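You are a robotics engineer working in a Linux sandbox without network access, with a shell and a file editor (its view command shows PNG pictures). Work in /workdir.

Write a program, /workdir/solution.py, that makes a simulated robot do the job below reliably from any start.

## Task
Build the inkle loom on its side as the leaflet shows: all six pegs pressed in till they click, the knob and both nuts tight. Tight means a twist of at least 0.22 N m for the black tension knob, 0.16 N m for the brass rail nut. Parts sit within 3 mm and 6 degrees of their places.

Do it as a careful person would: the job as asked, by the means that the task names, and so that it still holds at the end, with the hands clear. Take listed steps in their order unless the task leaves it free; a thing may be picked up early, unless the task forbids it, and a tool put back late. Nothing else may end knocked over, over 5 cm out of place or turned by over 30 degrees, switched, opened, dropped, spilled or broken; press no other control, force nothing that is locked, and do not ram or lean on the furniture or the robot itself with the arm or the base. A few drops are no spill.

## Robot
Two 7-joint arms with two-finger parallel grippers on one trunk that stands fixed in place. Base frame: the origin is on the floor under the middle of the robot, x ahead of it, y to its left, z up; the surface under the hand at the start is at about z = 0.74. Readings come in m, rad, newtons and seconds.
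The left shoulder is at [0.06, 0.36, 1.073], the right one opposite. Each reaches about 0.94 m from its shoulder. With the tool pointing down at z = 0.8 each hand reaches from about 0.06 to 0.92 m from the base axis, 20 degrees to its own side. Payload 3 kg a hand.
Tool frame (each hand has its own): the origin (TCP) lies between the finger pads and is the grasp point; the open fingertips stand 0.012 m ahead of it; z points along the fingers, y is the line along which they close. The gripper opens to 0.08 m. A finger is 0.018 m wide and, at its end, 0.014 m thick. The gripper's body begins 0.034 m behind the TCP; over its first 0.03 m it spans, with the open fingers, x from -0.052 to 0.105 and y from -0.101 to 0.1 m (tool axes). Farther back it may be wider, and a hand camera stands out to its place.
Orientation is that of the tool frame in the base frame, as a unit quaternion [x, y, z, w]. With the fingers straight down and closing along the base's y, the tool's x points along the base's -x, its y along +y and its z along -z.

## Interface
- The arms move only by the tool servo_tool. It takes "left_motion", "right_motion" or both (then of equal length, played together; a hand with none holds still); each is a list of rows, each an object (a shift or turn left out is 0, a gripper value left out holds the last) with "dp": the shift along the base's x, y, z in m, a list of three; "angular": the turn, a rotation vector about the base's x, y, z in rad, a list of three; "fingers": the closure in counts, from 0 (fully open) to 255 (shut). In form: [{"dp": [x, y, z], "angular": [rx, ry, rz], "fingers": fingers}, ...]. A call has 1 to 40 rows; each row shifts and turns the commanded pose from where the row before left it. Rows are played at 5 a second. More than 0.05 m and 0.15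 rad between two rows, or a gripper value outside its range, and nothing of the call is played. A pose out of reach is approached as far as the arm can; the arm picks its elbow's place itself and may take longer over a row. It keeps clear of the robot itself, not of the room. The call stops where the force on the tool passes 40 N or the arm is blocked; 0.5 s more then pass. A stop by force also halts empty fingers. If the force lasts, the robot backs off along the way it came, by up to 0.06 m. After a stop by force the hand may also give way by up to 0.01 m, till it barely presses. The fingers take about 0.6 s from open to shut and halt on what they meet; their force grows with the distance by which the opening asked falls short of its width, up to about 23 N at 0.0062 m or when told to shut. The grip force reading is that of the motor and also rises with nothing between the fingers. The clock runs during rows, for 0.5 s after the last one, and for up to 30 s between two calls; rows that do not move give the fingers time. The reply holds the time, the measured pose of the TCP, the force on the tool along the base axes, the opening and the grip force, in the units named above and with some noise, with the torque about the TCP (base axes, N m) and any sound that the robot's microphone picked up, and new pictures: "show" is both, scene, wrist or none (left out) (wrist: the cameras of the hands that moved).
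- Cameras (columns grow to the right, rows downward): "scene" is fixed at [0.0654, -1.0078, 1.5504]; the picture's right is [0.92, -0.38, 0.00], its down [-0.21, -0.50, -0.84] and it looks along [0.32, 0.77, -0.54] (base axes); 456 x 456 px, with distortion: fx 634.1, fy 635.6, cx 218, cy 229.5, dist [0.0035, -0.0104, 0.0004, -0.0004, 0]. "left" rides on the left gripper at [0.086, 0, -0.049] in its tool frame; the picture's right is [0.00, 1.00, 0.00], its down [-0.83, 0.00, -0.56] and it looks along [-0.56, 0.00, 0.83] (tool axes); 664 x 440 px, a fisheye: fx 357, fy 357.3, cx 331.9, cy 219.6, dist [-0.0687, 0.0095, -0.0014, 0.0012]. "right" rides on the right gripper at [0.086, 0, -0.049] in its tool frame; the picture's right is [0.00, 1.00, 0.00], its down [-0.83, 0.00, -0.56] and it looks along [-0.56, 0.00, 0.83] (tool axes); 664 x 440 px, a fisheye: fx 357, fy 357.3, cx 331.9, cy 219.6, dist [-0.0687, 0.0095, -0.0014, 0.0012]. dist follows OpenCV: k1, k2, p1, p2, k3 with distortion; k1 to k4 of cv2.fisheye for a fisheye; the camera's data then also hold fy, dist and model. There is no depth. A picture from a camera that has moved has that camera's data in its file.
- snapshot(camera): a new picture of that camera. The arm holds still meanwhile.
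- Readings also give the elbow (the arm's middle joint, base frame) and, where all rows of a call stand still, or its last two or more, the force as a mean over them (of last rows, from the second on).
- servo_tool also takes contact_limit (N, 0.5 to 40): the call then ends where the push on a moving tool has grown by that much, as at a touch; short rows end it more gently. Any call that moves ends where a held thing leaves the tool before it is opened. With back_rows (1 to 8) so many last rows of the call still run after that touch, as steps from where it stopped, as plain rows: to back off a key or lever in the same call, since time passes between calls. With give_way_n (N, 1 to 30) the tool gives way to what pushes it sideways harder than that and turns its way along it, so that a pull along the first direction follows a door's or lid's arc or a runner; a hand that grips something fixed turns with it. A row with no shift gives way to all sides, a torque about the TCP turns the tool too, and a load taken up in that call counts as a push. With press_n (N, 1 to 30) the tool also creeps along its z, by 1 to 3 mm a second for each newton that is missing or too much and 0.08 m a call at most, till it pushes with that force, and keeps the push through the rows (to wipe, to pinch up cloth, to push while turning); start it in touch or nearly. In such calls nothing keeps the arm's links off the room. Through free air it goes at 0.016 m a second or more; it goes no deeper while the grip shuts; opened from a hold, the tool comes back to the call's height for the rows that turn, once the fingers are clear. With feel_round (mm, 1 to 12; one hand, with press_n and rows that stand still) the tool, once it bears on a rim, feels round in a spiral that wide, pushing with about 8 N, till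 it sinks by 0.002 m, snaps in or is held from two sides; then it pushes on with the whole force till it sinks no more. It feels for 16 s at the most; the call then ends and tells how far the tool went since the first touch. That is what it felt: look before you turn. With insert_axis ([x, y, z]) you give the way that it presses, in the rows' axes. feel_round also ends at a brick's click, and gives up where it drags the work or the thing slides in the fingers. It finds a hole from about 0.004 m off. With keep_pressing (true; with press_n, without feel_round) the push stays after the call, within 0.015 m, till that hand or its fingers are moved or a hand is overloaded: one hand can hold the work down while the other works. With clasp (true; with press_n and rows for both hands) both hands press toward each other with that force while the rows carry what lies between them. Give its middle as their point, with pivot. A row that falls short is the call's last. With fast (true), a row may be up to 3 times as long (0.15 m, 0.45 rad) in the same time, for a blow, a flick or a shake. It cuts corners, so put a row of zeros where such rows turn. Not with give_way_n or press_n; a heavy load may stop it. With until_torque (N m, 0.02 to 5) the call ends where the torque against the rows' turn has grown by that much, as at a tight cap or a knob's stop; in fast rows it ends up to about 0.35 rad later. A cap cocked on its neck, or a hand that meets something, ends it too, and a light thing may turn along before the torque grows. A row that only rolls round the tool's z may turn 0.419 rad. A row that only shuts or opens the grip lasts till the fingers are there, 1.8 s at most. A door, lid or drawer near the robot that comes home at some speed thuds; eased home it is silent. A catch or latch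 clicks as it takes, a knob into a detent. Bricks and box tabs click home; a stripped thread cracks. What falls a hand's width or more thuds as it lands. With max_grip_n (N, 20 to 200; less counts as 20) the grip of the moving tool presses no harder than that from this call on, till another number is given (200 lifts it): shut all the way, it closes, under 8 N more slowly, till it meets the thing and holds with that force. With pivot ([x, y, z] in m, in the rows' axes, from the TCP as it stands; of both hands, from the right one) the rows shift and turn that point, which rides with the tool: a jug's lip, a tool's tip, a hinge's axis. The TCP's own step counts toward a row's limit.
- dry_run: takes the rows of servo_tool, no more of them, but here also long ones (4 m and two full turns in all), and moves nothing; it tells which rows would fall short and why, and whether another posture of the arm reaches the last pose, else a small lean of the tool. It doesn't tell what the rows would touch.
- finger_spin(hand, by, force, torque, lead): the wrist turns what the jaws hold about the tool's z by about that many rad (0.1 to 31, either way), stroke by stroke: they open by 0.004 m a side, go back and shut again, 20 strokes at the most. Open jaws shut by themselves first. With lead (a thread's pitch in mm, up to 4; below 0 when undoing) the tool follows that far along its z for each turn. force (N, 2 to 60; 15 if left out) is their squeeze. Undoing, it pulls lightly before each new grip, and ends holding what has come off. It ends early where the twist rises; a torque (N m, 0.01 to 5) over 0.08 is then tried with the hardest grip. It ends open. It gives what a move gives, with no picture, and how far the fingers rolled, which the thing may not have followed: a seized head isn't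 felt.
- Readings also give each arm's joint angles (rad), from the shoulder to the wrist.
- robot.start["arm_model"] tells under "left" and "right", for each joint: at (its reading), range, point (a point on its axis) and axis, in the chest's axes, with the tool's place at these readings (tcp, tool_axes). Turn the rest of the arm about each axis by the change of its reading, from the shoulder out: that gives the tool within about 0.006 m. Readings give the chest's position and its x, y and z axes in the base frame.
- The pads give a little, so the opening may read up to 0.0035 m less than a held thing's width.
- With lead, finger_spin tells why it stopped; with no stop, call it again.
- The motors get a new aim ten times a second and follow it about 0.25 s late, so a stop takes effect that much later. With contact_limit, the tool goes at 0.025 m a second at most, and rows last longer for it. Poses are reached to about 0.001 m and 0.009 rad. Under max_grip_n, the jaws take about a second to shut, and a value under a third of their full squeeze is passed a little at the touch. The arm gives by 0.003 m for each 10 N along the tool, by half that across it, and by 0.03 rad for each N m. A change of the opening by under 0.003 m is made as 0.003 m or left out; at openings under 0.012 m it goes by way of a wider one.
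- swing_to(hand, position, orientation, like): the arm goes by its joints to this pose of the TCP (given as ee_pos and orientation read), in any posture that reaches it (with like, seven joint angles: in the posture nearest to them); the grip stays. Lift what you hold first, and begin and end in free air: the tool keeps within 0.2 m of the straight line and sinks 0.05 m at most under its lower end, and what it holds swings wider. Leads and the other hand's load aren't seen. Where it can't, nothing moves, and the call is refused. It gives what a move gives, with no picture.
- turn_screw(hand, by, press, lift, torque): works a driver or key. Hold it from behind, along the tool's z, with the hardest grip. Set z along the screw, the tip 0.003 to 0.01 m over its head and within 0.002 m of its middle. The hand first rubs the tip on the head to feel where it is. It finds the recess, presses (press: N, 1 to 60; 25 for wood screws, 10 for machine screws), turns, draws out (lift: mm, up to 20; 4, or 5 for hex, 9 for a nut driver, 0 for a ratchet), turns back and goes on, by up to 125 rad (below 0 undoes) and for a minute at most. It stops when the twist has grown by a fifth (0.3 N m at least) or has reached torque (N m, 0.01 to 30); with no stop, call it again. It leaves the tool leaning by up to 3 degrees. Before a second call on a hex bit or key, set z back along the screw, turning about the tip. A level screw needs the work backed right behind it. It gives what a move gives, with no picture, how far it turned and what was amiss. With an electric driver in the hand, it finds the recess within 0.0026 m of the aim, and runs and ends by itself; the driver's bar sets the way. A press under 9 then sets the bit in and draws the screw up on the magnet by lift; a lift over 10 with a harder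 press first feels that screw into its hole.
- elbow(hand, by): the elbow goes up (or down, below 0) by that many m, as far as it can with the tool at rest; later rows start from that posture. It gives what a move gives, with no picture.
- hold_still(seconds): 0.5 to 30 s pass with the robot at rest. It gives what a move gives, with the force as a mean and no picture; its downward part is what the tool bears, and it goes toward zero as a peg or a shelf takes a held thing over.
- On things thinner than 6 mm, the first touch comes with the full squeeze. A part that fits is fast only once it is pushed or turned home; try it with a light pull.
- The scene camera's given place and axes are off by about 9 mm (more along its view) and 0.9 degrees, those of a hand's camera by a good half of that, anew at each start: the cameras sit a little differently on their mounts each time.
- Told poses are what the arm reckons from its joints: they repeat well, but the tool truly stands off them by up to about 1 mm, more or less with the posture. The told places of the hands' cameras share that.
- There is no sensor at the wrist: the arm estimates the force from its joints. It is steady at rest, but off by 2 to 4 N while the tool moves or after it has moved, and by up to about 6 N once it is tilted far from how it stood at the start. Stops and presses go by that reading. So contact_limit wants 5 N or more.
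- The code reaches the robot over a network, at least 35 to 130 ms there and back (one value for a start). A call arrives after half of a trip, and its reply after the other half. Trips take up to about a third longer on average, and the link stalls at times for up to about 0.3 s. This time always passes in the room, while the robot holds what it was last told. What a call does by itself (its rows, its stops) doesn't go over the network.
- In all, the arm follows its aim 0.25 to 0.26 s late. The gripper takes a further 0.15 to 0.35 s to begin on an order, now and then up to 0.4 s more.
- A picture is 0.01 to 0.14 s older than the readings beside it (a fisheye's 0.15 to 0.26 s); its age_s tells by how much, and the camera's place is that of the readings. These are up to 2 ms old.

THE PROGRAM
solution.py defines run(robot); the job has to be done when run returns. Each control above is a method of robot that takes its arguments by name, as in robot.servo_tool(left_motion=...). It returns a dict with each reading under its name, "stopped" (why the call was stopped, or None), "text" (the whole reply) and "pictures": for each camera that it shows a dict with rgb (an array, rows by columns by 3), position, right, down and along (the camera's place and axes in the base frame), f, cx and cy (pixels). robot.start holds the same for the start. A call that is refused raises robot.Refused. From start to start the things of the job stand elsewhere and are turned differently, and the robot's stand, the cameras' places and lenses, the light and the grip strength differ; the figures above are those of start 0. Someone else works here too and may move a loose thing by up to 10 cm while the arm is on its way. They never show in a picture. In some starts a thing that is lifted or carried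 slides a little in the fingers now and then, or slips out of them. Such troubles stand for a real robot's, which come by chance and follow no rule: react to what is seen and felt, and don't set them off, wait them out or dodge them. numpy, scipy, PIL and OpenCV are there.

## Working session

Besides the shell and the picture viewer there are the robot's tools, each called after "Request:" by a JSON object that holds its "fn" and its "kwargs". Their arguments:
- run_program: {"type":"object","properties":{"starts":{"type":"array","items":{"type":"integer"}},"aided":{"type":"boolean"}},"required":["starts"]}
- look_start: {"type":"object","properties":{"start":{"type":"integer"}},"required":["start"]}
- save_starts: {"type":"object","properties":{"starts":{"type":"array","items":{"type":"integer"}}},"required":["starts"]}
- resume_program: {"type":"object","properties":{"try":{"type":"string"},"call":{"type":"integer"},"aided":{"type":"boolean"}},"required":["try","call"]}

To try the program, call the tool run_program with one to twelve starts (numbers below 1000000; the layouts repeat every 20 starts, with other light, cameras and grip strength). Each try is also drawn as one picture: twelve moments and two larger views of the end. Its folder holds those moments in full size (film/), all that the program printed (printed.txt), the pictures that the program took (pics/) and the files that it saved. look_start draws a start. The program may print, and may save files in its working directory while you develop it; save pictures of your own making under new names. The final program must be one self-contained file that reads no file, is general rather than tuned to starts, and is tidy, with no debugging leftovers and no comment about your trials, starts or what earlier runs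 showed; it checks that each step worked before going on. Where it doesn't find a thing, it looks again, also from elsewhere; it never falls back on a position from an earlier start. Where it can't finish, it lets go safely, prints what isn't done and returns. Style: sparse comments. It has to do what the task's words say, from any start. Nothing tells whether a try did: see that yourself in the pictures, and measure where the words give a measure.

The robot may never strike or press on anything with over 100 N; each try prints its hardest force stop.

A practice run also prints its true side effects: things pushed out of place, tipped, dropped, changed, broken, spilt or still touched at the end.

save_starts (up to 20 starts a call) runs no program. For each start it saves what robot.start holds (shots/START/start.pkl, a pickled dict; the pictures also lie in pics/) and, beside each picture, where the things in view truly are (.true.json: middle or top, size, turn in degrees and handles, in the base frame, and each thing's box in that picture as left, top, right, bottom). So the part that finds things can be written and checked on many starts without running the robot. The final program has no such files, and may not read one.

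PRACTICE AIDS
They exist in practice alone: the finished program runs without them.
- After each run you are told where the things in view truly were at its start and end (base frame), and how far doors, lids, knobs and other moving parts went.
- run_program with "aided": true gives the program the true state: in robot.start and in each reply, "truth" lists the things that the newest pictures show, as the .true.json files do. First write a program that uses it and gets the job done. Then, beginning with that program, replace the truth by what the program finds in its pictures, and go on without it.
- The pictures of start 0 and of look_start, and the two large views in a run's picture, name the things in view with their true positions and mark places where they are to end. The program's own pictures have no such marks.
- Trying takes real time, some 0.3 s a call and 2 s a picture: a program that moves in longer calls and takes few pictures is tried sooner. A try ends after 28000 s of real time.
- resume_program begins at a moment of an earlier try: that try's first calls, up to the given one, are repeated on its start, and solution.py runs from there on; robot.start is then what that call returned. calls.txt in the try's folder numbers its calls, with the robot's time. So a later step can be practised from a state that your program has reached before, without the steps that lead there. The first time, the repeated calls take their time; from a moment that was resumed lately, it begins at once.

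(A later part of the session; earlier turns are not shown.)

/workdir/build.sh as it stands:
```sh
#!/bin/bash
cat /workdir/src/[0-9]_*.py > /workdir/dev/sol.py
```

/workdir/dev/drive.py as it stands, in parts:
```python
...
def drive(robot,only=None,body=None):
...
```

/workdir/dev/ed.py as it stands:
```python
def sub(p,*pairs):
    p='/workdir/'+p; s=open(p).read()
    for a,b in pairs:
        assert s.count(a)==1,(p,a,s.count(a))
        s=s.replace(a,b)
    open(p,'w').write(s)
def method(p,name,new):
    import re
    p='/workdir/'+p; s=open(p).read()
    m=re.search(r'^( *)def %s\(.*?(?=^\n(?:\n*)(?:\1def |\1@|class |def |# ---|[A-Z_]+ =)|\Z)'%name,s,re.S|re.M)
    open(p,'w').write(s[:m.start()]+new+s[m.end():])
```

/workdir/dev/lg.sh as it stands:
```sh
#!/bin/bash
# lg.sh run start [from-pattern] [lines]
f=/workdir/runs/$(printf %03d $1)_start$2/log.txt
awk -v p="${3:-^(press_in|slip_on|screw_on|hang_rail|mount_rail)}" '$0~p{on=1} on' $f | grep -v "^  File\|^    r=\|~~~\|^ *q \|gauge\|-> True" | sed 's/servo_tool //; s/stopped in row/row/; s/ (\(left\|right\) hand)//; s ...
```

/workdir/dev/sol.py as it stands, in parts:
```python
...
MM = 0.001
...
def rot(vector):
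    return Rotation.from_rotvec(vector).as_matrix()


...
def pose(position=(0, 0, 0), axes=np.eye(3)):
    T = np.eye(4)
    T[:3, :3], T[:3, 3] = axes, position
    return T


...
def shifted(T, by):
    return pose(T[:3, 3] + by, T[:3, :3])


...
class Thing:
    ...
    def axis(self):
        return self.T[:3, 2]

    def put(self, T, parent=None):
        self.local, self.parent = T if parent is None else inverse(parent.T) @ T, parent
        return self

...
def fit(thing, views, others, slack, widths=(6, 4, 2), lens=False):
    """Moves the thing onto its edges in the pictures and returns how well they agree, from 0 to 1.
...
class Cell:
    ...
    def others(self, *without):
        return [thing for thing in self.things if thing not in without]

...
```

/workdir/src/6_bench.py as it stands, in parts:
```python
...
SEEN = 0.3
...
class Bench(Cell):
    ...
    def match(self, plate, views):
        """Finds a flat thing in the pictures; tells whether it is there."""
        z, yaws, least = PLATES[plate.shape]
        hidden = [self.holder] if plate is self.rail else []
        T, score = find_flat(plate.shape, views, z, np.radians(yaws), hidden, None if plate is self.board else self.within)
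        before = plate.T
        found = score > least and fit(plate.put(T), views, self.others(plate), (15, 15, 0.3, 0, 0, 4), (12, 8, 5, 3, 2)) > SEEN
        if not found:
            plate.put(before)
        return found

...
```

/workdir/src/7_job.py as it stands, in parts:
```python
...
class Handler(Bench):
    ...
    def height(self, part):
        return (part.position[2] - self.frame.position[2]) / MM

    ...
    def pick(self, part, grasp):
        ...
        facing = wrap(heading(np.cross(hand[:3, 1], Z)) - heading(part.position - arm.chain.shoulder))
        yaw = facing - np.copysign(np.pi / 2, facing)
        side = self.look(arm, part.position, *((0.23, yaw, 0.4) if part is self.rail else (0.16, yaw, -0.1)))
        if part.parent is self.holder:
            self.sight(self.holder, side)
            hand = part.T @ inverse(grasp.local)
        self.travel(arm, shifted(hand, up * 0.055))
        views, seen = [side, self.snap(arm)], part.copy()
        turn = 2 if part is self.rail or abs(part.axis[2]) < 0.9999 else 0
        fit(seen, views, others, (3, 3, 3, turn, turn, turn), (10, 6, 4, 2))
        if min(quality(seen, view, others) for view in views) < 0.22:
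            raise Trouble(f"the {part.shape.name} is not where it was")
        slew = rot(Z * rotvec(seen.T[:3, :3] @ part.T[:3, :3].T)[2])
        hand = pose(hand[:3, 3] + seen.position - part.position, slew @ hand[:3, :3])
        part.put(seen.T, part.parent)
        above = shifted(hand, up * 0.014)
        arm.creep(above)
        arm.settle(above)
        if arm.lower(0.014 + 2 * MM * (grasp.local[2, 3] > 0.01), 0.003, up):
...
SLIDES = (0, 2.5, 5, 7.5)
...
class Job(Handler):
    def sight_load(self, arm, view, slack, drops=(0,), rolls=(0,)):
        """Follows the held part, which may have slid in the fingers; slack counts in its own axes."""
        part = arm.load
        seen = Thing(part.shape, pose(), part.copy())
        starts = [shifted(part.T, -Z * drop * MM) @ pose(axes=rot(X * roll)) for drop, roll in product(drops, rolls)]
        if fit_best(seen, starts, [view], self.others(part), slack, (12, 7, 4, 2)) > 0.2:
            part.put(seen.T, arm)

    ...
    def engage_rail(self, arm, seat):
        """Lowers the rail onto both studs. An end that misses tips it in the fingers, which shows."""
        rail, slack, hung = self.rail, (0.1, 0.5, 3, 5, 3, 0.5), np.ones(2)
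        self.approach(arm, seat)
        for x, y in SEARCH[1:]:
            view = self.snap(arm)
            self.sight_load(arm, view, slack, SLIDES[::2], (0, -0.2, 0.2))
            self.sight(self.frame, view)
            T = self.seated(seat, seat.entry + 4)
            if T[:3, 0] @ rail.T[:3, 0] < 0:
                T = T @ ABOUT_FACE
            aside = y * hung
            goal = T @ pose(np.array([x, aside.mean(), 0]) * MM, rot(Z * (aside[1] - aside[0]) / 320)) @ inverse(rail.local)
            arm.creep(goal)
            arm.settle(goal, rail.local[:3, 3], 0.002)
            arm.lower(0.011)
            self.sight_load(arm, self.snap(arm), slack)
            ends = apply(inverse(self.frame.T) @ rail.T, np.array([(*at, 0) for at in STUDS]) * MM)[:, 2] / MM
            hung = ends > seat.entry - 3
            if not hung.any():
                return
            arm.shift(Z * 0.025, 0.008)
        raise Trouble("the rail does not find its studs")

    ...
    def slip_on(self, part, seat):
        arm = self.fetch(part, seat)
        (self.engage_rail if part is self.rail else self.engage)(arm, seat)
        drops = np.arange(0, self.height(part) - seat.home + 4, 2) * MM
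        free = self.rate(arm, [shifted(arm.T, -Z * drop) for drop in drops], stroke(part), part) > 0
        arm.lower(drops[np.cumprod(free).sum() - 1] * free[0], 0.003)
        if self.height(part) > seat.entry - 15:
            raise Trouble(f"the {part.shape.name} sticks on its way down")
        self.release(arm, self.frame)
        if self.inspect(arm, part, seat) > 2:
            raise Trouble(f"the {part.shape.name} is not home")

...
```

```bash
cd /workdir/dev; for s in 0 3 5 6 9 11 12 14 15; do echo "== $s"; ./lg.sh 22 $s '^ *pick' 60 | grep -v "fit frame\|touch" | head -16; done; ./lg.sh 22 2 '^survey' 70
```

```text
== 0
  pick rail right yaw1.57 pitch-0.00 lean0.24 local[60. 0. 4.] m0.17 #103p18
   fit rail q0.76 moved [-0.3 0.7 0.2] turn [-0.2 -1.6 0. ] err[0.6 0.8 0.5] tilt 4.4/0 p20
    #120 right [403.6 17.8 767.2] F [-0.1, 0.6, -0.1] Tz 0.22 w 0.0319 
 engage_rail right (0, 0) #121p20
  fit_best rail q0.85 moved [ 0.3 0. -5.3] turn [ 1.2 -4.4] err[1.1 0.8 0.3] tilt 4.5/5 p21
  fit_best rail q0.80 moved [ 0.3 0. -4. ] turn [ 1.1 -3.5] err[0.7 0.8 0.1] tilt 3.6/4 p22
  fit_best rail q0.87 moved [-0.4 -0.3 -0.2] turn [ 0.2 -3.5] err[ 0.5 0.5 -0.2] tilt 3.5/4 p23
  fit_best rail q0.81 moved [0.4 0. 0.2] turn [0.3 0. ] err[0.3 0.8 0.2] tilt 0.3/0 p24
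  fit_best rail q0.83 moved [-0.3 0. 86. ] turn [-0.1 0.2] err[0.2 0.2 0.2] tilt 0.3/0 p25
  -> -0.007
END real 174 s cpu 10 s calls 155 pics 25
== 3
  pick rail right yaw1.40 pitch-0.03 lean0.14 local[35.2 -0. 7. ] m-0.12 #100p18
   fit rail q0.81 moved [-0.5 1. 0.2] turn [-0.1 0.2 0.1] err[-0. 1.3 -0.1] tilt 1.9/2 p20
    #128 right [291.8 174.2 769.7] F [-0.8, 0.4, -0.9] Tz 0.05 w 0.0314 
 engage_rail right (0, 0) #129p20
  fit_best rail q0.91 moved [ 0.2 -0. -0.4] turn [ 0.6 -0.2] err[ 0.7 0.5 -0.1] tilt 0.6/1 p21
  fit_best rail q0.87 moved [-0.2 -0. -0.3] turn [-0.6 -0. ] err[-0. 1.1 -1. ] tilt 0.6/0 p22
  fit_best rail q0.85 moved [ 0.1 -0. 86.6] turn [0.3 0.1] err[-0. 1.4 -0.2] tilt 0.3/0 p23
  -> 0.582
END real 156 s cpu 9 s calls 151 pics 23
== 5
  pick rail left yaw-1.66 pitch-0.00 lean0.16 local[-40. 0. 7.] m-0.29 #103p18
   fit rail q0.77 moved [-0.1 1.1 -0.2] turn [-0. -1.4 0.2] err[ 0.1 0.9 -0.3] tilt 2.3/0 p20
    #126 left [332.5 17.8 769.7] F [-1.3, 1.0, -0.4] Tz 0.08 w 0.0316 
 engage_rail left (0, 0) #127p20
  fit_best rail q0.91 moved [-0.3 -0. 0. ] turn [-0.8 0.1] err[ 0.3 0.4 -0.8] tilt 0.8/4 p21
  fit_best rail q0.92 moved [-0.2 0. -0.1] turn [-0.5 -0. ] err[ 0.2 -0.3 -0.8] tilt 0.5/5 p22
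  fit_best rail q0.90 moved [-0.6 0. 85.6] turn [-0.2 -0.2] err[-0.5 -0.3 -0.5] tilt 0.3/0 p23
  -> -0.385
END real 165 s cpu 9 s calls 145 pics 23
== 6
  pick rail right yaw1.58 pitch0.00 lean0.16 local[-0. 0. 8.5] m0.10 #100p18
   fit rail q0.57 moved [0. 1. 1.2] turn [-0.5 3.3 -0.2] err[-0.2 0.7 0.7] tilt 18.4/22 p20
    #125 right [257.6 58.7 760.7] F [1.2, -1.5, 0.4] Tz -0.02 w 0.0324 
 engage_rail right (0, 0) #126p20
  fit_best rail q0.83 moved [ 1. 0. -0.3] turn [-9.4 -0.5] err[0.5 1. 0.2] tilt 9.5/4 p21
  fit_best rail q0.83 moved [ 0.1 0. -0.4] turn [0.7 0.2] err[ 1. 0.6 -0.9] tilt 0.7/8 p22
  fit_best rail q0.81 moved [-0.8 -0.1 85.5] turn [-0.1 -0. ] err[ 0.1 0.2 -0.6] tilt 0.2/0 p23
  -> -0.483
END real 150 s cpu 9 s calls 148 pics 23
== 9
  pick rail right yaw1.61 pitch0.03 lean0.20 local[-50.1 0. 4. ] m-0.15 #100p18
   fit rail q0.79 moved [ 0.7 1.3 -0.5] turn [-0.1 0.4 0. ] err[ 1.2 0.7 -1.4] tilt 2.0/2 p20
    #125 right [378.8 142.9 763.4] F [-0.2, -0.6, 0.7] Tz -0.09 w 0.0317 
 engage_rail right (0, 0) #126p20
  fit_best rail q0.87 moved [ 0.8 -0.1 -1. ] turn [2. 0.3] err[ 1.7 -0.1 -2.2] tilt 2.0/1 p21
  fit_best rail q0.85 moved [ 0.1 -0. 0.3] turn [ 0.2 -0. ] err[ 1.9 0.2 -1.4] tilt 0.2/1 p22
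  fit_best rail q0.91 moved [ 0.8 -0.1 85.2] turn [0.4 0.3] err[ 0.8 0.1 -1.6] tilt 0.5/0 p23
  -> -0.775
END real 160 s cpu 9 s calls 148 pics 23
== 11
  pick rail left yaw-1.57 pitch0.01 lean0.32 local[-0.1 -0. 10. ] m-0.24 #108p19
   fit rail q0.79 moved [1.4 0.2 0.2] turn [-0.3 -0.6 -0.4] err[1. 2.1 0.1] tilt 36.0/35 p21
    #135 left [312.9 -20.2 763.1] F [0.4, -1.6, 1.2] Tz -0.02 w 0.0329 
 engage_rail left (0, 0) #136p21
  fit_best rail q0.89 moved [-0.6 -0. -1.4] turn [7.7 0.3] err[ 0.2 1.7 -1.7] tilt 7.7/2 p22
  fit_best rail q0.84 moved [-0.2 -0. 0.3] turn [-0.7 0. ] err[ 0.6 2.3 -1.3] tilt 0.7/6 p23
  fit_best rail q0.90 moved [ 0.7 -0.1 86. ] turn [-0. 0.1] err[ 0.3 2.7 -0.3] tilt 0.1/0 p24
  -> 0.028
END real 173 s cpu 14 s calls 158 pics 24
== 12
  pick rail right yaw1.59 pitch0.00 lean0.08 local[-0. 0. 10.] m-0.07 #100p18
   fit rail q0.49 moved [-0.9 0.5 0.9] turn [-0.2 0.6 -0.3] err[-1.1 2.5 -0.1] tilt 16.9/20 p20
    #126 right [305. 174.4 761.2] F [-0.4, 0.8, 0.0] Tz -0.09 w 0.0322 
 engage_rail right (0, 0) #127p20
  fit_best rail q0.79 moved [-0.2 -0. -1. ] turn [ 1. -0.] err[-1.4 2.8 -0.6] tilt 1.0/3 p21
  fit_best rail q0.80 moved [0.1 0. 0.5] turn [0.7 1.1] err[-0.9 3.2 -0.3] tilt 1.4/3 p22
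  fit_best rail q0.75 moved [-0.1 -0.1 84.9] turn [ 0.1 -0.2] err[-0.8 2.5 -0.3] tilt 0.2/0 p23
  -> -1.106
END real 159 s cpu 8 s calls 149 pics 23
== 14
  pick rail left yaw-1.55 pitch0.00 lean0.16 local[-0. 0. 10.] m-0.19 #103p18
   fit rail q0.71 moved [-1.1 -0.7 -0.2] turn [-0.3 3.4 0.2] err[-1.7 -0.9 0. ] tilt 22.6/26 p20
    #134 left [ 415.6 -264.9 760.9] F [-3.7, 2.6, 9.5] Tz 0.05 w 0.0321 
 engage_rail left (0, 0) #135p20
  fit_best rail q0.90 moved [-0.9 -0. 0.1] turn [ 9.2 -0. ] err[-1.6 -0.2 -1.8] tilt 9.2/1 p21
  fit_best rail q0.91 moved [0.2 0. 0.2] turn [ 0.6 -0.1] err[-1.4 -0.5 -1.7] tilt 0.6/10 p22
  fit_best rail q0.89 moved [ 0.5 -0.1 85.9] turn [0.2 0. ] err[-0.8 -0.5 -0.5] tilt 0.2/0 p23
  -> -0.133
END real 157 s cpu 9 s calls 155 pics 23
== 15
  pick rail right yaw1.54 pitch-0.00 lean0.00 local[0. 0. 4.] m-0.04 #100p18
   fit rail q0.71 moved [0.2 0.5 0.1] turn [-0.6 -3.7 -0. ] err[-0.4 -0.3 0.1] tilt 6.0/0 p20
    #124 right [287.3 103. 767.2] F [-1.4, -0.2, 1.2] Tz -0.26 w 0.0316 
    #125 right [287.8 102.2 791.4] F [-0.3, -1.4, 1.9] Tz -0.22 w 0.0 row 5: the held thing left the tool
   TROUBLE the rail slipped out of the fingers [#125 p20]
recover rail (0, 0) #125p20
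 find_plate frame #125p20
  match frame #134p21
slip_on rail (0, 0) #134p21
 fetch rail (0, 0) #134p21
  find rail #134p21
   find_rail #134p21
    match rail #145p23
     fit rail q0.87 moved [-1.9 -3.4 -0.9] turn [ 0. -0. 0.7] err[-0.9 -0.4 0.1] tilt 0.0/0 p23
    fit_best rail q0.88 moved [ 0. -0.1 -0.2] turn [-0.9 -0. ] err[-0.9 -0.6 -0.1] tilt 0.9/0 p23
  pick rail right yaw1.53 pitch-0.00 lean0.18 local[45. 0. 4.] m0.02 #145p23
survey #0p0
 match board #8p1
  fit board q0.48 moved [ 3.9 -4.8 -0. ] turn [0. 0. 0.4] p1
 match frame #8p1
  fit frame q0.27 moved [-0.2 -0.4 0.2] turn [0. 0. 1.4] err[-12.6 -0.4 -0.3] tilt 0.0/0 p1
  -> False
 match board #13p2
  fit board q0.34 moved [ 3.9 -4.2 -0. ] turn [0. 0. 0.4] p2
 match frame #13p2
  fit frame q0.29 moved [ 0.7 -0.6 0.4] turn [ 0. -0. 2.2] err[-8.9 0.4 -0.1] tilt 0.0/0 p2
  -> False
 match board #18p3
  fit board q0.27 moved [ 3.6 -2.4 -0.1] turn [ 0. -0. 0.3] p3
  -> False
 match board #26p4
  fit board q0.29 moved [ 2.7 0.2 -0.2] turn [0. 0. 0.3] p4
  -> False
 match board #34p5
  fit board q0.28 moved [ 3. -2.4 -0.1] turn [ 0. -0. 0.4] p5
  -> False
 match board #42p6
  fit board q0.27 moved [ 2.5 -3. -0.2] turn [-0. 0. 0.3] p6
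  -> False
 TROUBLE the frame on its board is not in sight [#42 p6]
survey #42p6
 match board #50p7
  fit board q0.42 moved [ 3.3 -4.2 0. ] turn [0. 0. 0.3] p7
 match frame #50p7
  fit frame q0.31 moved [ 0.8 -1.7 0.2] turn [ 0. -0. 2.1] err[-8.7 -0.9 -0.3] tilt 0.0/0 p7
 calibrate right #55p8
  fit frame q0.65 moved [8.1 1.2 0.1] turn [ 0. 0. -0.5] err[-0.6 -0.2 -0.2] tilt 0.0/0 p13
 calibrate left #90p14
  fit frame q0.63 moved [-0.4 0.3 -0.5]  err[-1. 0.1 -0.7] tilt 0.0/0 p19
 match board #117p19
  fit board q0.65 moved [ 3.3 -3.4 -0.8] turn [ 0. -0. 0.1] p19
 match holder #117p19
  fit holder q0.83 moved [0.9 3.1 0.1] turn [-0. -0. -0.1] err[-1.1 0.1 0.1] tilt 0.0/0 p19
 match rail #117p19
  fit rail q0.41 moved [-4.9 0.2 0.2] turn [-0. -0. 1.1] err[-1.9 0.2 4.2] tilt 0.0/31 p19
 count_pegs #117p19
  find_plate holder #117p19
   match holder #122p20
    fit holder q0.81 moved [ 0.7 3.1 -0. ] turn [ 0. -0. -0.2] err[-1.3 0.1 -0. ] tilt 0.0/0 p20
  fit holder q0.76 moved [ 0.1 0.2 -0.2]  err[-1.3 0.3 -0.2] tilt 0.0/0 p22
  fit peg q0.67 moved [ 0. 0. -0.3] turn [ 0.2 -0.1 -0. ] err[-1.2 0.1 0. ] tilt 0.2/0 p22
  fit peg q0.64 moved [ 0.1 0.2 -0.3] turn [-0. -0.2 0. ] err[-1.1 -0.1 0. ] tilt 0.2/0 p22
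  fit peg q0.61 moved [ 0.1 0.2 -0.4] turn [0.2 0. 0. ] err[-1.2 0.2 -0.1] tilt 0.2/0 p22
  fit peg q0.66 moved [ 0.2 0.1 -0.4] turn [ 0. -0.1 -0. ] err[-1.1 -0.2 -0. ] tilt 0.1/0 p22
  fit peg q0.67 moved [ 0.2 0.3 -0.5] turn [ 0.1 0.1 -0. ] err[-1.1 0.1 -0.2] tilt 0.1/0 p22
  fit peg q0.67 moved [ 0.3 0.3 -0.4] turn [ 0.1 -0.1 -0. ] err[-0.8 -0.1 -0. ] tilt 0.2/0 p22
slip_on rail (0, 0) #132p22
 fetch rail (0, 0) #132p22
  find rail #132p22
   find_rail #132p22
    match rail #142p24
     fit rail q0.62 moved [-0.8 1.2 -0.4] turn [-0. 0. -1.1] err[-0.8 -4.8 3.6] tilt 0.0/31 p24
    fit_best rail q0.91 moved [-0.1 5. -4.2] turn [-29.5 -0.5] err[-0.8 0.2 -0.6] tilt 30.9/31 p24
  pick rail right yaw1.67 pitch0.04 lean0.08 local[-0.4 0. 10. ] m-0.04 #142p24
   fit rail q0.84 moved [ 0.4 -0.3 0.6] turn [ 0.3 -0.2 0. ] err[-0.5 -0.1 -0. ] tilt 31.2/31 p26
    #173 right [266.7 158.6 769.1] F [0.3, -0.2, 1.4] Tz -0.03 w 0.0317 
 engage_rail right (0, 0) #174p26
  fit_best rail q0.89 moved [-0.4 -0.1 0.5] turn [11.1 2.4] err[-0.8 -0.4 0.2] tilt 11.4/1 p27
  fit frame q0.64 moved [ 0.4 -0.1 -0.2] turn [ 0. 0. -0.] err[-0.6 -0.1 -0.9] tilt 0.0/0 p27
  fit_best rail q0.77 moved [-0.1 -0. 0.2] turn [-0.5 0.5] err[-0.2 0. 0.4] tilt 0.7/10 p28
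  #191 right [421.1 -4.1 876.6] F [1.6, 0.8, -1.6] Tz 0.08 w 0.0317 row 4: touch
  #192 right [421. -4.1 876.6] F [1.1, 0.6, 1.4] Tz 0.1 w 0.0317 row 2: touch
 TROUBLE the rail sticks on its way down [#192 p28]
recover rail (0, 0) #192p28
 find_plate frame #192p28
  match frame #201p29
```

```bash
cd /workdir/dev; python3 - <<'E'
from ed import *
sub('src/7_job.py',
('''slack, drops=(0,), rolls=(0,)):''','''slack, drops=(0,)):'''),
('''        starts = [shifted(part.T, -Z * drop * MM) @ pose(axes=rot(X * roll)) for drop, roll in product(drops, rolls)]''','''        starts = [shifted(part.T, -Z * drop * MM) for drop in drops]'''),
('''(0.1, 0.5, 3, 5, 3, 0.5), np.ones(2)''','''(0.1, 0.5, 3, 0, 3, 0.5), np.ones(2)'''),
('''            self.sight_load(arm, view, slack, SLIDES[::2], (0, -0.2, 0.2))''','''            self.sight_load(arm, view, slack, SLIDES)'''),
('''        turn = 2 if part is self.rail or abs(part.axis[2]) < 0.9999 else 0
        fit(seen, views, others, (3, 3, 3, turn, turn, turn), (10, 6, 4, 2))
''','''        turn = (0, 0, 2) if part is self.rail else (2, 2, 2) if abs(part.axis[2]) < 0.9999 else (0, 0, 0)
        fit(seen, views, others, (3, 3, 3, *turn), (10, 6, 4, 2))
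'''),
('''        if self.height(part) > seat.entry - 15:''','''        if self.height(part) > seat.entry - (5 if part is self.rail else 15):'''),
)
sub('src/6_bench.py',
('''        before = plate.T
        found = score > least and fit(plate.put(T), views, self.others(plate), (15, 15, 0.3, 0, 0, 4), (12, 8, 5, 3, 2)) > SEEN
''','''        before, enough = plate.T, SEEN if views[0].lens.error.any() else SEEN / 2
        found = score > least and fit(plate.put(T), views, self.others(plate), (15, 15, 0.3, 0, 0, 4), (12, 8, 5, 3, 2)) > enough
'''))
E
../build.sh; cd ..; cat > solution.py <<'E'
import sys; sys.path.insert(0,'/workdir/dev')
from drive import *
def run(robot): drive(robot)
E
```

```text
(no output)
```

Request:
{"fn": "run_program", "kwargs": {"starts": [0,3,9,10,12,13,15,17,18,19], "aided": true}}

```text
start 0: the program ran to its end; ended at 1445 s after 859 calls; force stops 0; side effects: none; picture: runs/023_start0/film.png
truly, at the start (base frame, m): loom frame middle [0.542, 0.001, 0.812], turned 90.0 degrees; steel loom washer middle [0.473, -0.293, 0.758], turned -90.0 degrees; dark tension sleeve middle [0.619, -0.256, 0.785], turned 100.0 degrees; dark side rail middle [0.403, -0.043, 0.763], turned -90.0 degrees; warp peg middle [0.483, 0.282, 0.801], turned -90.0 degrees; warp peg middle [0.483, 0.227, 0.801], turned -90.0 degrees; warp peg middle [0.543, 0.282, 0.801], turned -90.0 degrees; warp peg middle [0.543, 0.227, 0.801], turned -90.0 degrees; warp peg middle [0.603, 0.282, 0.801], turned -90.0 degrees; warp peg middle [0.603, 0.227, 0.801], turned -90.0 degrees; black tension knob middle [0.48, -0.378, 0.758], turned -90.0 degrees; brass rail nut middle [0.549, -0.395, 0.758], turned -108.0 degrees; brass rail nut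 middle [0.657, -0.328, 0.758], turned -97.0 degrees; warp peg holder middle [0.543, 0.254, 0.759], turned -90.0 degrees; loom leaflet middle [0.863, 0.049, 0.873], turned -86.0 degrees; green project board middle [0.533, -0.043, 0.748], turned -90.0 degrees
truly, at the end (base frame, m): loom frame middle [0.543, -0.004, 0.812], turned 88.0 degrees; dark side rail middle [0.614, -0.006, 0.855], turned -92.0 degrees; warp peg middle [0.53, -0.038, 0.803], turned -93.0 degrees; warp peg middle [0.612, -0.041, 0.803], turned -92.0 degrees; warp peg middle [0.537, 0.127, 0.803], turned -93.0 degrees; warp peg middle [0.616, 0.059, 0.803], turned -92.0 degrees; warp peg middle [0.474, 0.129, 0.803], turned -93.0 degrees; warp peg middle [0.467, -0.035, 0.803], turned -131.0 degrees; swift arm middle [0.63, 0.692, 0.748], turned -90.0 degrees
The loom is built.

start 3: the program ran to its end; ended at 2586 s after 2018 calls; force stops 0; side effects: none; picture: runs/023_start3/film.png
truly, at the start (base frame, m): loom frame middle [0.468, 0.074, 0.812], turned -88.0 degrees; steel loom washer middle [0.379, -0.178, 0.758], turned -88.0 degrees; dark tension sleeve middle [0.567, -0.288, 0.785], turned -22.0 degrees; dark side rail middle [0.286, 0.138, 0.762], turned -99.0 degrees; warp peg middle [0.373, 0.397, 0.801], turned -88.0 degrees; warp peg middle [0.374, 0.342, 0.801], turned -88.0 degrees; warp peg middle [0.433, 0.399, 0.801], turned -88.0 degrees; warp peg middle [0.434, 0.344, 0.801], turned -88.0 degrees; warp peg middle [0.493, 0.4, 0.801], turned -88.0 degrees; warp peg middle [0.494, 0.345, 0.801], turned -88.0 degrees; black tension knob middle [0.501, -0.197, 0.758], turned -3.0 degrees; brass rail nut middle [0.385, -0.335, 0.748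], turned 14.0 degrees; brass rail nut middle [0.397, -0.225, 0.758], turned -45.0 degrees; warp peg holder middle [0.433, 0.371, 0.759], turned -88.0 degrees; loom leaflet middle [0.765, 0.1, 0.873], turned -96.0 degrees; green project board middle [0.432, 0.073, 0.748], turned -88.0 degrees
truly, at the end (base frame, m): loom frame middle [0.465, 0.078, 0.812], turned -89.0 degrees; steel loom washer middle [0.394, 0.172, 0.77], turned -86.0 degrees; dark tension sleeve middle [0.567, -0.288, 0.785], turned -22.0 degrees; dark side rail middle [0.286, 0.138, 0.762], turned -99.0 degrees; warp peg middle [0.538, 0.115, 0.803], turned -89.0 degrees; warp peg middle [0.542, -0.05, 0.803], turned -119.0 degrees; warp peg middle [0.475, 0.113, 0.803], turned -88.0 degrees; warp peg middle [0.479, -0.051, 0.803], turned -89.0 degrees; warp peg middle [0.393, 0.111, 0.803], turned -103.0 degrees; warp peg middle [0.395, 0.011, 0.803], turned -88.0 degrees; black tension knob middle [0.501, -0.197, 0.758], turned -3.0 degrees; brass rail nut middle [0.385, -0.335, 0.748], turned 14.0 degrees; brass rail nut middle [0.397, -0.225, 0.758], turned -45.0 degrees; swift arm middle [0.53, 0.792, 0.748], turned -90.0 degrees; warp peg holder middle [0.433, 0.372, 0.759], turned -88.0 degrees
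Trying again, as the washer slipped out of the fingers.
Trying again, as the washer is not in sight.
Trying again, as the washer is not in sight.
Trying again, as the washer is not in sight.
Trying again, as the washer is not in sight.
Giving up, as the washer is not in sight. Not done: washer, sleeve, knob, rail, nut, nut.

start 9: the program ran to its end; ended at 934 s after 738 calls; force stops 0; side effects: none; picture: runs/023_start9/film.png
truly, at the start (base frame, m): loom frame middle [0.542, -0.087, 0.812], turned 81.0 degrees; steel loom washer middle [0.436, -0.326, 0.758], turned -89.0 degrees; dark tension sleeve middle [0.579, -0.423, 0.785], turned -97.0 degrees; dark side rail middle [0.376, 0.192, 0.759], turned -88.0 degrees; warp peg middle [0.437, 0.249, 0.801], turned -89.0 degrees; warp peg middle [0.438, 0.194, 0.801], turned -89.0 degrees; warp peg middle [0.497, 0.25, 0.801], turned -89.0 degrees; warp peg middle [0.498, 0.195, 0.801], turned -89.0 degrees; warp peg middle [0.557, 0.251, 0.801], turned -89.0 degrees; warp peg middle [0.558, 0.196, 0.801], turned -89.0 degrees; black tension knob middle [0.472, -0.467, 0.748], turned 18.0 degrees; brass rail nut middle [0.481, -0.351, 0.758], turned -13.0 degrees; brass rail nut middle [0.547, -0.368, 0.758], turned -83.0 degrees; green project board middle [0.492, -0.075, 0.748], turned -89.0 degrees; warp peg holder middle [0.498, 0.222, 0.759], turned -89.0 degrees; loom leaflet middle [0.837, -0.067, 0.873], turned -73.0 degrees
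truly, at the end (base frame, m): loom frame middle [0.542, -0.087, 0.812], turned 81.0 degrees; steel loom washer middle [0.436, -0.326, 0.758], turned -89.0 degrees; dark tension sleeve middle [0.579, -0.423, 0.785], turned -97.0 degrees; dark side rail middle [0.376, 0.192, 0.759], turned -88.0 degrees; warp peg middle [0.51, 0.014, 0.76], turned -100.0 degrees; warp peg middle [0.607, -0.133, 0.803], turned -74.0 degrees; warp peg middle [0.463, -0.11, 0.803], turned -89.0 degrees; warp peg middle [0.622, -0.034, 0.803], turned -89.0 degrees; warp peg middle [0.552, 0.043, 0.803], turned -103.0 degrees; warp peg middle [0.526, -0.12, 0.803], turned -104.0 degrees; black tension knob middle [0.472, -0.467, 0.748], turned 18.0 degrees; brass rail nut middle [0.482, -0.352, 0.758], turned -13.0 degrees; brass rail nut middle [0.547, -0.369, 0.758], turned -83.0 degrees; swift arm middle [0.58, 0.642, 0.748], turned -90.0 degrees; swift knob middle [0.69, 0.567, 0.757], turned -90.0 degrees; brass collar middle [0.69, 0.637, 0.746], turned -90.0 degrees
Trying again, as the peg is not in its hole.
Trying again, as the fingers can't get at the peg.
Trying again, as the fingers can't get at the peg.
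Trying again, as the fingers can't get at the peg.
Trying again, as the fingers can't get at the peg.
Trying again, as the fingers can't get at the peg.
Giving up, as the fingers can't get at the peg. Not done: peg, washer, sleeve, knob, rail, nut, nut.

start 10: the program ran to its end; ended at 1524 s after 881 calls; force stops 1, the hardest at 40 N; side effects: none; picture: runs/023_start10/film.png
truly, at the start (base frame, m): loom frame middle [0.532, -0.023, 0.812], turned -102.0 degrees; steel loom washer middle [0.408, -0.278, 0.758], turned -91.0 degrees; dark tension sleeve middle [0.615, -0.334, 0.785], turned 96.0 degrees; dark side rail middle [0.342, -0.027, 0.763], turned -91.0 degrees; warp peg middle [0.427, 0.297, 0.801], turned -91.0 degrees; warp peg middle [0.426, 0.242, 0.801], turned -91.0 degrees; warp peg middle [0.487, 0.296, 0.801], turned -91.0 degrees; warp peg middle [0.486, 0.241, 0.801], turned -91.0 degrees; warp peg middle [0.547, 0.295, 0.801], turned -91.0 degrees; warp peg middle [0.546, 0.24, 0.801], turned -91.0 degrees; black tension knob middle [0.553, -0.264, 0.758], turned 63.0 degrees; brass rail nut middle [0.493, -0.361, 0.758], turned 6.0 degrees; brass rail nut middle [0.557, -0.398, 0.758], turned -14.0 degrees; warp peg holder middle [0.487, 0.268, 0.759], turned -91.0 degrees; green project board middle [0.472, -0.029, 0.748], turned -91.0 degrees; loom leaflet middle [0.816, -0.006, 0.873], turned -92.0 degrees
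truly, at the end (base frame, m): loom frame middle [0.526, -0.031, 0.812], turned -106.0 degrees; steel loom washer middle [0.602, 0.078, 0.77], turned -94.0 degrees; dark tension sleeve middle [0.601, 0.077, 0.807], turned 92.0 degrees; dark side rail middle [0.458, -0.011, 0.855], turned -107.0 degrees; warp peg middle [0.607, -0.019, 0.802], turned -94.0 degrees; warp peg middle [0.561, -0.177, 0.803], turned -95.0 degrees; warp peg middle [0.44, -0.074, 0.803], turned -94.0 degrees; warp peg middle [0.5, -0.159, 0.803], turned -95.0 degrees; warp peg middle [0.468, 0.022, 0.803], turned -110.0 degrees; warp peg middle [0.547, -0.001, 0.803], turned -94.0 degrees; black tension knob middle [0.602, 0.077, 0.85], turned 33.0 degrees; brass rail nut middle [0.413, -0.165, 0.869], turned -38.0 degrees; swift arm middle [0.58, 0.692, 0.748], turned -90.0 degrees
The loom is built.

start 12: the program ran to its end; ended at 1427 s after 1006 calls; force stops 0; side effects: none; picture: runs/023_start12/film.png
truly, at the start (base frame, m): loom frame middle [0.555, -0.054, 0.812], turned 95.0 degrees; steel loom washer middle [0.425, -0.273, 0.758], turned -90.0 degrees; dark tension sleeve middle [0.63, -0.354, 0.785], turned -112.0 degrees; dark side rail middle [0.308, 0.172, 0.752], turned -89.0 degrees; warp peg middle [0.435, 0.302, 0.801], turned -90.0 degrees; warp peg middle [0.435, 0.247, 0.801], turned -90.0 degrees; warp peg middle [0.495, 0.302, 0.801], turned -90.0 degrees; warp peg middle [0.495, 0.247, 0.801], turned -90.0 degrees; warp peg middle [0.555, 0.302, 0.801], turned -90.0 degrees; warp peg middle [0.555, 0.247, 0.801], turned -90.0 degrees; black tension knob middle [0.495, -0.273, 0.758], turned -90.0 degrees; brass rail nut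 middle [0.567, -0.323, 0.758], turned 81.0 degrees; brass rail nut middle [0.42, -0.319, 0.758], turned -96.0 degrees; warp peg holder middle [0.495, 0.274, 0.759], turned -90.0 degrees; loom leaflet middle [0.837, -0.027, 0.873], turned -92.0 degrees; green project board middle [0.485, -0.023, 0.748], turned -90.0 degrees
truly, at the end (base frame, m): loom frame middle [0.553, -0.056, 0.812], turned 93.0 degrees; steel loom washer middle [0.517, -0.183, 0.77], turned -105.0 degrees; dark tension sleeve middle [0.517, -0.182, 0.807], turned -86.0 degrees; dark side rail middle [0.624, -0.051, 0.855], turned -87.0 degrees; warp peg middle [0.62, 0.013, 0.803], turned -122.0 degrees; warp peg middle [0.626, -0.087, 0.803], turned -92.0 degrees; warp peg middle [0.535, 0.074, 0.803], turned -92.0 degrees; warp peg middle [0.544, -0.091, 0.803], turned -92.0 degrees; warp peg middle [0.472, 0.071, 0.803], turned -92.0 degrees; warp peg middle [0.481, -0.094, 0.803], turned -92.0 degrees; black tension knob middle [0.517, -0.183, 0.85], turned -108.0 degrees; brass rail nut middle [0.567, -0.323, 0.758], turned 81.0 degrees; brass rail nut middle [0.443, -0.305, 0.758], turned -89.0 degrees; swift arm middle [0.58, 0.692, 0.748], turned -90.0 degrees; swift knob middle [0.69, 0.617, 0.757], turned -90.0 degrees; brass collar middle [0.69, 0.687, 0.746], turned -90.0 degrees
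Trying again, as the sleeve slipped out of the fingers.
Trying again, as the nut slipped out of the fingers.
Trying again, as the frame is not where it was.
Trying again, as the frame is not where it was.
Trying again, as the frame is not where it was.
Trying again, as the nut slipped out of the fingers.
Giving up, as the nut slipped out of the fingers. Not done: nut, nut.

start 13: the program ran to its end; ended at 1383 s after 1222 calls; force stops 0; side effects: none; picture: runs/023_start13/film.png
truly, at the start (base frame, m): loom frame middle [0.571, -0.023, 0.812], turned -90.0 degrees; steel loom washer middle [0.475, -0.273, 0.758], turned -90.0 degrees; dark tension sleeve middle [0.661, -0.294, 0.785], turned 80.0 degrees; dark side rail middle [0.405, -0.023, 0.763], turned -90.0 degrees; warp peg middle [0.485, 0.302, 0.801], turned -90.0 degrees; warp peg middle [0.485, 0.247, 0.801], turned -90.0 degrees; warp peg middle [0.545, 0.302, 0.801], turned -90.0 degrees; warp peg middle [0.545, 0.247, 0.801], turned -90.0 degrees; warp peg middle [0.605, 0.302, 0.801], turned -90.0 degrees; warp peg middle [0.605, 0.247, 0.801], turned -90.0 degrees; black tension knob middle [0.519, -0.406, 0.753], turned 28.0 degrees; brass rail nut middle [0.642, -0.417, 0.752], turned -174.0 degrees; brass rail nut middle [0.531, -0.345, 0.758], turned -132.0 degrees; warp peg holder middle [0.545, 0.274, 0.759], turned -90.0 degrees; green project board middle [0.535, -0.023, 0.748], turned -90.0 degrees; loom leaflet middle [0.873, 0.058, 0.873], turned -85.0 degrees
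truly, at the end (base frame, m): loom frame middle [0.571, -0.023, 0.812], turned -90.0 degrees; steel loom washer middle [0.475, -0.273, 0.758], turned -90.0 degrees; dark tension sleeve middle [0.661, -0.294, 0.785], turned 80.0 degrees; dark side rail middle [0.405, -0.023, 0.763], turned -90.0 degrees; warp peg middle [0.645, 0.012, 0.802], turned -90.0 degrees; warp peg middle [0.645, -0.153, 0.803], turned -75.0 degrees; warp peg middle [0.532, 0.008, 0.779], turned -89.0 degrees; warp peg middle [0.582, -0.153, 0.803], turned -90.0 degrees; warp peg middle [0.605, 0.302, 0.801], turned -90.0 degrees; warp peg middle [0.5, -0.088, 0.803], turned -104.0 degrees; black tension knob middle [0.519, -0.406, 0.753], turned 29.0 degrees; brass rail nut middle [0.642, -0.417, 0.752], turned -174.0 degrees; brass rail nut middle [0.531, -0.345, 0.758], turned -132.0 degrees; swift arm middle [0.63, 0.692, 0.748], turned -90.0 degrees
Trying again, as the peg is not in its hole.
Trying again, as the peg is not in sight.
Trying again, as the peg is not in sight.
Trying again, as the peg is not in sight.
Trying again, as the peg is not in sight.
Giving up, as the peg is not in sight. Not done: peg, peg, washer, sleeve, knob, rail, nut, nut.

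start 15: the program ran to its end; ended at 1681 s after 1016 calls; force stops 0; side effects: lm frame on the floor; lm peg4 on the floor; lm peg5 on the floor; lm rail on the floor; lm thumb0 on the floor; lm thumb1 on the floor; picture: runs/023_start15/film.png
truly, at the start (base frame, m): loom frame middle [0.475, 0.066, 0.812], turned -89.0 degrees; steel loom washer middle [0.385, -0.186, 0.758], turned -89.0 degrees; dark tension sleeve middle [0.352, 0.055, 0.785], turned 93.0 degrees; dark side rail middle [0.288, 0.103, 0.763], turned -92.0 degrees; warp peg middle [0.382, 0.389, 0.801], turned -89.0 degrees; warp peg middle [0.383, 0.334, 0.801], turned -89.0 degrees; warp peg middle [0.442, 0.39, 0.801], turned -89.0 degrees; warp peg middle [0.443, 0.335, 0.801], turned -89.0 degrees; warp peg middle [0.502, 0.392, 0.801], turned -89.0 degrees; warp peg middle [0.503, 0.337, 0.801], turned -89.0 degrees; black tension knob middle [0.483, -0.244, 0.758], turned 156.0 degrees; brass rail nut middle [0.48, -0.298, 0.758], turned -76.0 degrees; brass rail nut middle [0.54, -0.286, 0.758], turned 102.0 degrees; warp peg holder middle [0.442, 0.363, 0.759], turned -89.0 degrees; green project board middle [0.439, 0.065, 0.748], turned -89.0 degrees; loom leaflet middle [0.741, -0.029, 0.873], turned -92.0 degrees
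truly, at the end (base frame, m): loom frame middle [0.387, -0.951, 0.092], turned 105.0 degrees; dark tension sleeve middle [0.419, -1.072, 0.134], turned -76.0 degrees; dark side rail middle [0.423, -0.942, 0.017], turned 105.0 degrees; warp peg middle [0.395, -0.986, 0.164], turned 103.0 degrees; warp peg middle [0.353, -0.826, 0.164], turned 109.0 degrees; warp peg middle [0.389, -0.986, 0.101], turned 105.0 degrees; warp peg middle [0.347, -0.827, 0.101], turned 105.0 degrees; warp peg middle [0.381, -0.987, 0.019], turned 108.0 degrees; warp peg middle [0.356, -0.89, 0.02], turned 107.0 degrees; swift arm middle [0.53, 0.792, 0.748], turned -90.0 degrees; warp peg holder middle [0.442, 0.363, 0.759], turned -89.0 degrees; swift knob middle [0.64, 0.717, 0.757], turned -90.0 degrees; brass collar middle [0.64, 0.787, 0.746], turned -90.0 degrees
Trying again, as the frame is not where it was.
Trying again, as the right hand was stopped on its way.
Trying again, as the frame is not in sight.
Trying again, as the frame is not in sight.
Trying again, as the frame is not in sight.
Giving up, as the frame is not in sight. Not done: nut.

start 17: the program ran to its end; ended at 1154 s after 1066 calls; force stops 0; side effects: none; picture: runs/023_start17/film.png
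truly, at the start (base frame, m): loom frame middle [0.517, -0.04, 0.812], turned -92.0 degrees; steel loom washer middle [0.412, -0.287, 0.758], turned -92.0 degrees; dark tension sleeve middle [0.499, -0.254, 0.785], turned 103.0 degrees; dark side rail middle [0.351, -0.035, 0.763], turned -92.0 degrees; warp peg middle [0.441, 0.287, 0.801], turned -92.0 degrees; warp peg middle [0.44, 0.232, 0.801], turned -92.0 degrees; warp peg middle [0.501, 0.285, 0.801], turned -92.0 degrees; warp peg middle [0.5, 0.23, 0.801], turned -92.0 degrees; warp peg middle [0.561, 0.283, 0.801], turned -92.0 degrees; warp peg middle [0.559, 0.228, 0.801], turned -92.0 degrees; black tension knob middle [0.421, -0.373, 0.758], turned -180.0 degrees; brass rail nut middle [0.606, -0.263, 0.758], turned 146.0 degrees; brass rail nut middle [0.572, -0.385, 0.758], turned 148.0 degrees; warp peg holder middle [0.5, 0.258, 0.759], turned -92.0 degrees; green project board middle [0.481, -0.039, 0.748], turned -92.0 degrees; loom leaflet middle [0.827, 0.058, 0.873], turned -99.0 degrees
truly, at the end (base frame, m): loom frame middle [0.517, -0.04, 0.812], turned -92.0 degrees; steel loom washer middle [0.413, -0.287, 0.758], turned -92.0 degrees; dark tension sleeve middle [0.499, -0.254, 0.785], turned 103.0 degrees; dark side rail middle [0.351, -0.035, 0.763], turned -92.0 degrees; warp peg middle [0.592, -0.008, 0.803], turned -92.0 degrees; warp peg middle [0.587, -0.173, 0.803], turned -76.0 degrees; warp peg middle [0.485, -0.014, 0.779], turned -88.0 degrees; warp peg middle [0.524, -0.171, 0.803], turned -92.0 degrees; warp peg middle [0.561, 0.283, 0.801], turned -92.0 degrees; warp peg middle [0.444, -0.103, 0.803], turned -92.0 degrees; black tension knob middle [0.421,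 -0.373, 0.758], turned -180.0 degrees; brass rail nut middle [0.606, -0.263, 0.758], turned 146.0 degrees; brass rail nut middle [0.572, -0.385, 0.758], turned 148.0 degrees; swift arm middle [0.58, 0.692, 0.748], turned -90.0 degrees; swift knob middle [0.69, 0.617, 0.757], turned -90.0 degrees; brass collar middle [0.69, 0.687, 0.746], turned -90.0 degrees
Trying again, as the peg is not in its hole.
Trying again, as the peg is not in sight.
Trying again, as the peg is not in sight.
Trying again, as the peg is not in sight.
Trying again, as the peg is not in sight.
Giving up, as the peg is not in sight. Not done: peg, peg, washer, sleeve, knob, rail, nut, nut.

start 18: the program ran to its end; ended at 1571 s after 995 calls; force stops 0; side effects: none; picture: runs/023_start18/film.png
truly, at the start (base frame, m): loom frame middle [0.518, -0.08, 0.812], turned -92.0 degrees; steel loom washer middle [0.412, -0.326, 0.758], turned -92.0 degrees; dark tension sleeve middle [0.59, -0.312, 0.785], turned -54.0 degrees; dark side rail middle [0.352, -0.073, 0.763], turned -92.0 degrees; warp peg middle [0.444, 0.248, 0.801], turned -92.0 degrees; warp peg middle [0.442, 0.193, 0.801], turned -92.0 degrees; warp peg middle [0.504, 0.246, 0.801], turned -92.0 degrees; warp peg middle [0.502, 0.191, 0.801], turned -92.0 degrees; warp peg middle [0.564, 0.244, 0.801], turned -92.0 degrees; warp peg middle [0.562, 0.189, 0.801], turned -92.0 degrees; black tension knob middle [0.567, -0.464, 0.753], turned -77.0 degrees; brass rail nut middle [0.5, -0.335, 0.758], turned -16.0 degrees; brass rail nut middle [0.479, -0.426, 0.758], turned -163.0 degrees; loom leaflet middle [0.786, 0.019, 0.873], turned -91.0 degrees; warp peg holder middle [0.503, 0.219,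 0.759], turned -92.0 degrees; green project board middle [0.482, -0.078, 0.748], turned -92.0 degrees
truly, at the end (base frame, m): loom frame middle [0.511, -0.081, 0.812], turned -97.0 degrees; steel loom washer middle [0.566, 0.038, 0.77], turned -96.0 degrees; dark tension sleeve middle [0.567, 0.037, 0.807], turned -58.0 degrees; dark side rail middle [0.44, -0.072, 0.855], turned -96.0 degrees; warp peg middle [0.588, -0.055, 0.803], turned -95.0 degrees; warp peg middle [0.57, -0.219, 0.802], turned -82.0 degrees; warp peg middle [0.526, -0.048, 0.803], turned -96.0 degrees; warp peg middle [0.507, -0.212, 0.803], turned -95.0 degrees; warp peg middle [0.444, -0.038, 0.803], turned -109.0 degrees; warp peg middle [0.433, -0.138, 0.803], turned -112.0 degrees; black tension knob middle [0.567, 0.038, 0.85], turned 59.0 degrees; brass rail nut middle [0.422, -0.232, 0.869], turned -43.0 degrees; brass rail nut middle [0.458, 0.086, 0.869], turned -161.0 degrees
The loom is built.

start 19: the program ran to its end; ended at 3025 s after 2134 calls; force stops 0; side effects: none; picture: runs/023_start19/film.png
truly, at the start (base frame, m): loom frame middle [0.521, -0.023, 0.812], turned -90.0 degrees; steel loom washer middle [0.425, -0.273, 0.758], turned -90.0 degrees; dark tension sleeve middle [0.487, -0.285, 0.785], turned -76.0 degrees; dark side rail middle [0.361, -0.047, 0.763], turned 81.0 degrees; warp peg middle [0.435, 0.302, 0.801], turned -90.0 degrees; warp peg middle [0.435, 0.247, 0.801], turned -90.0 degrees; warp peg middle [0.495, 0.302, 0.801], turned -90.0 degrees; warp peg middle [0.495, 0.247, 0.801], turned -90.0 degrees; warp peg middle [0.555, 0.302, 0.801], turned -90.0 degrees; warp peg middle [0.555, 0.247, 0.801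], turned -90.0 degrees; black tension knob middle [0.596, -0.417, 0.748], turned -179.0 degrees; brass rail nut middle [0.416, -0.426, 0.748], turned -146.0 degrees; brass rail nut middle [0.576, -0.356, 0.758], turned -154.0 degrees; warp peg holder middle [0.495, 0.274, 0.759], turned -90.0 degrees; green project board middle [0.485, -0.023, 0.748], turned -90.0 degrees; loom leaflet middle [0.806, -0.146, 0.873], turned -82.0 degrees
truly, at the end (base frame, m): loom frame middle [0.521, -0.022, 0.812], turned -90.0 degrees; steel loom washer middle [0.425, -0.273, 0.758], turned -90.0 degrees; dark tension sleeve middle [0.487, -0.285, 0.785], turned -76.0 degrees; dark side rail middle [0.361, -0.047, 0.763], turned 81.0 degrees; warp peg middle [0.594, 0.013, 0.803], turned -91.0 degrees; warp peg middle [0.595, -0.152, 0.803], turned -75.0 degrees; warp peg middle [0.495, -0.042, 0.771], turned -66.0 degrees; warp peg middle [0.532, -0.152, 0.803], turned -90.0 degrees; warp peg middle [0.555, 0.302, 0.801], turned -90.0 degrees; warp peg middle [0.45, -0.087, 0.803], turned -90.0 degrees; black tension knob middle [0.596, -0.417, 0.748], turned -179.0 degrees; brass rail nut middle [0.416, -0.426, 0.748], turned -146.0 degrees; brass rail nut middle [0.576, -0.356, 0.758], turned -154.0 degrees; swift arm middle [0.58, 0.692, 0.748], turned -90.0 degrees; swift knob middle [0.69, 0.617, 0.757], turned -90.0 degrees; brass collar middle [0.69, 0.687, 0.746], turned -90.0 degrees
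Trying again, as the peg is not in its hole.
Trying again, as the peg is not in sight.
Trying again, as the peg is not in sight.
Trying again, as the peg is not in sight.
Trying again, as the peg is not in sight.
Giving up, as the peg is not in sight. Not done: peg, peg, washer, sleeve, knob, rail, nut, nut.
```

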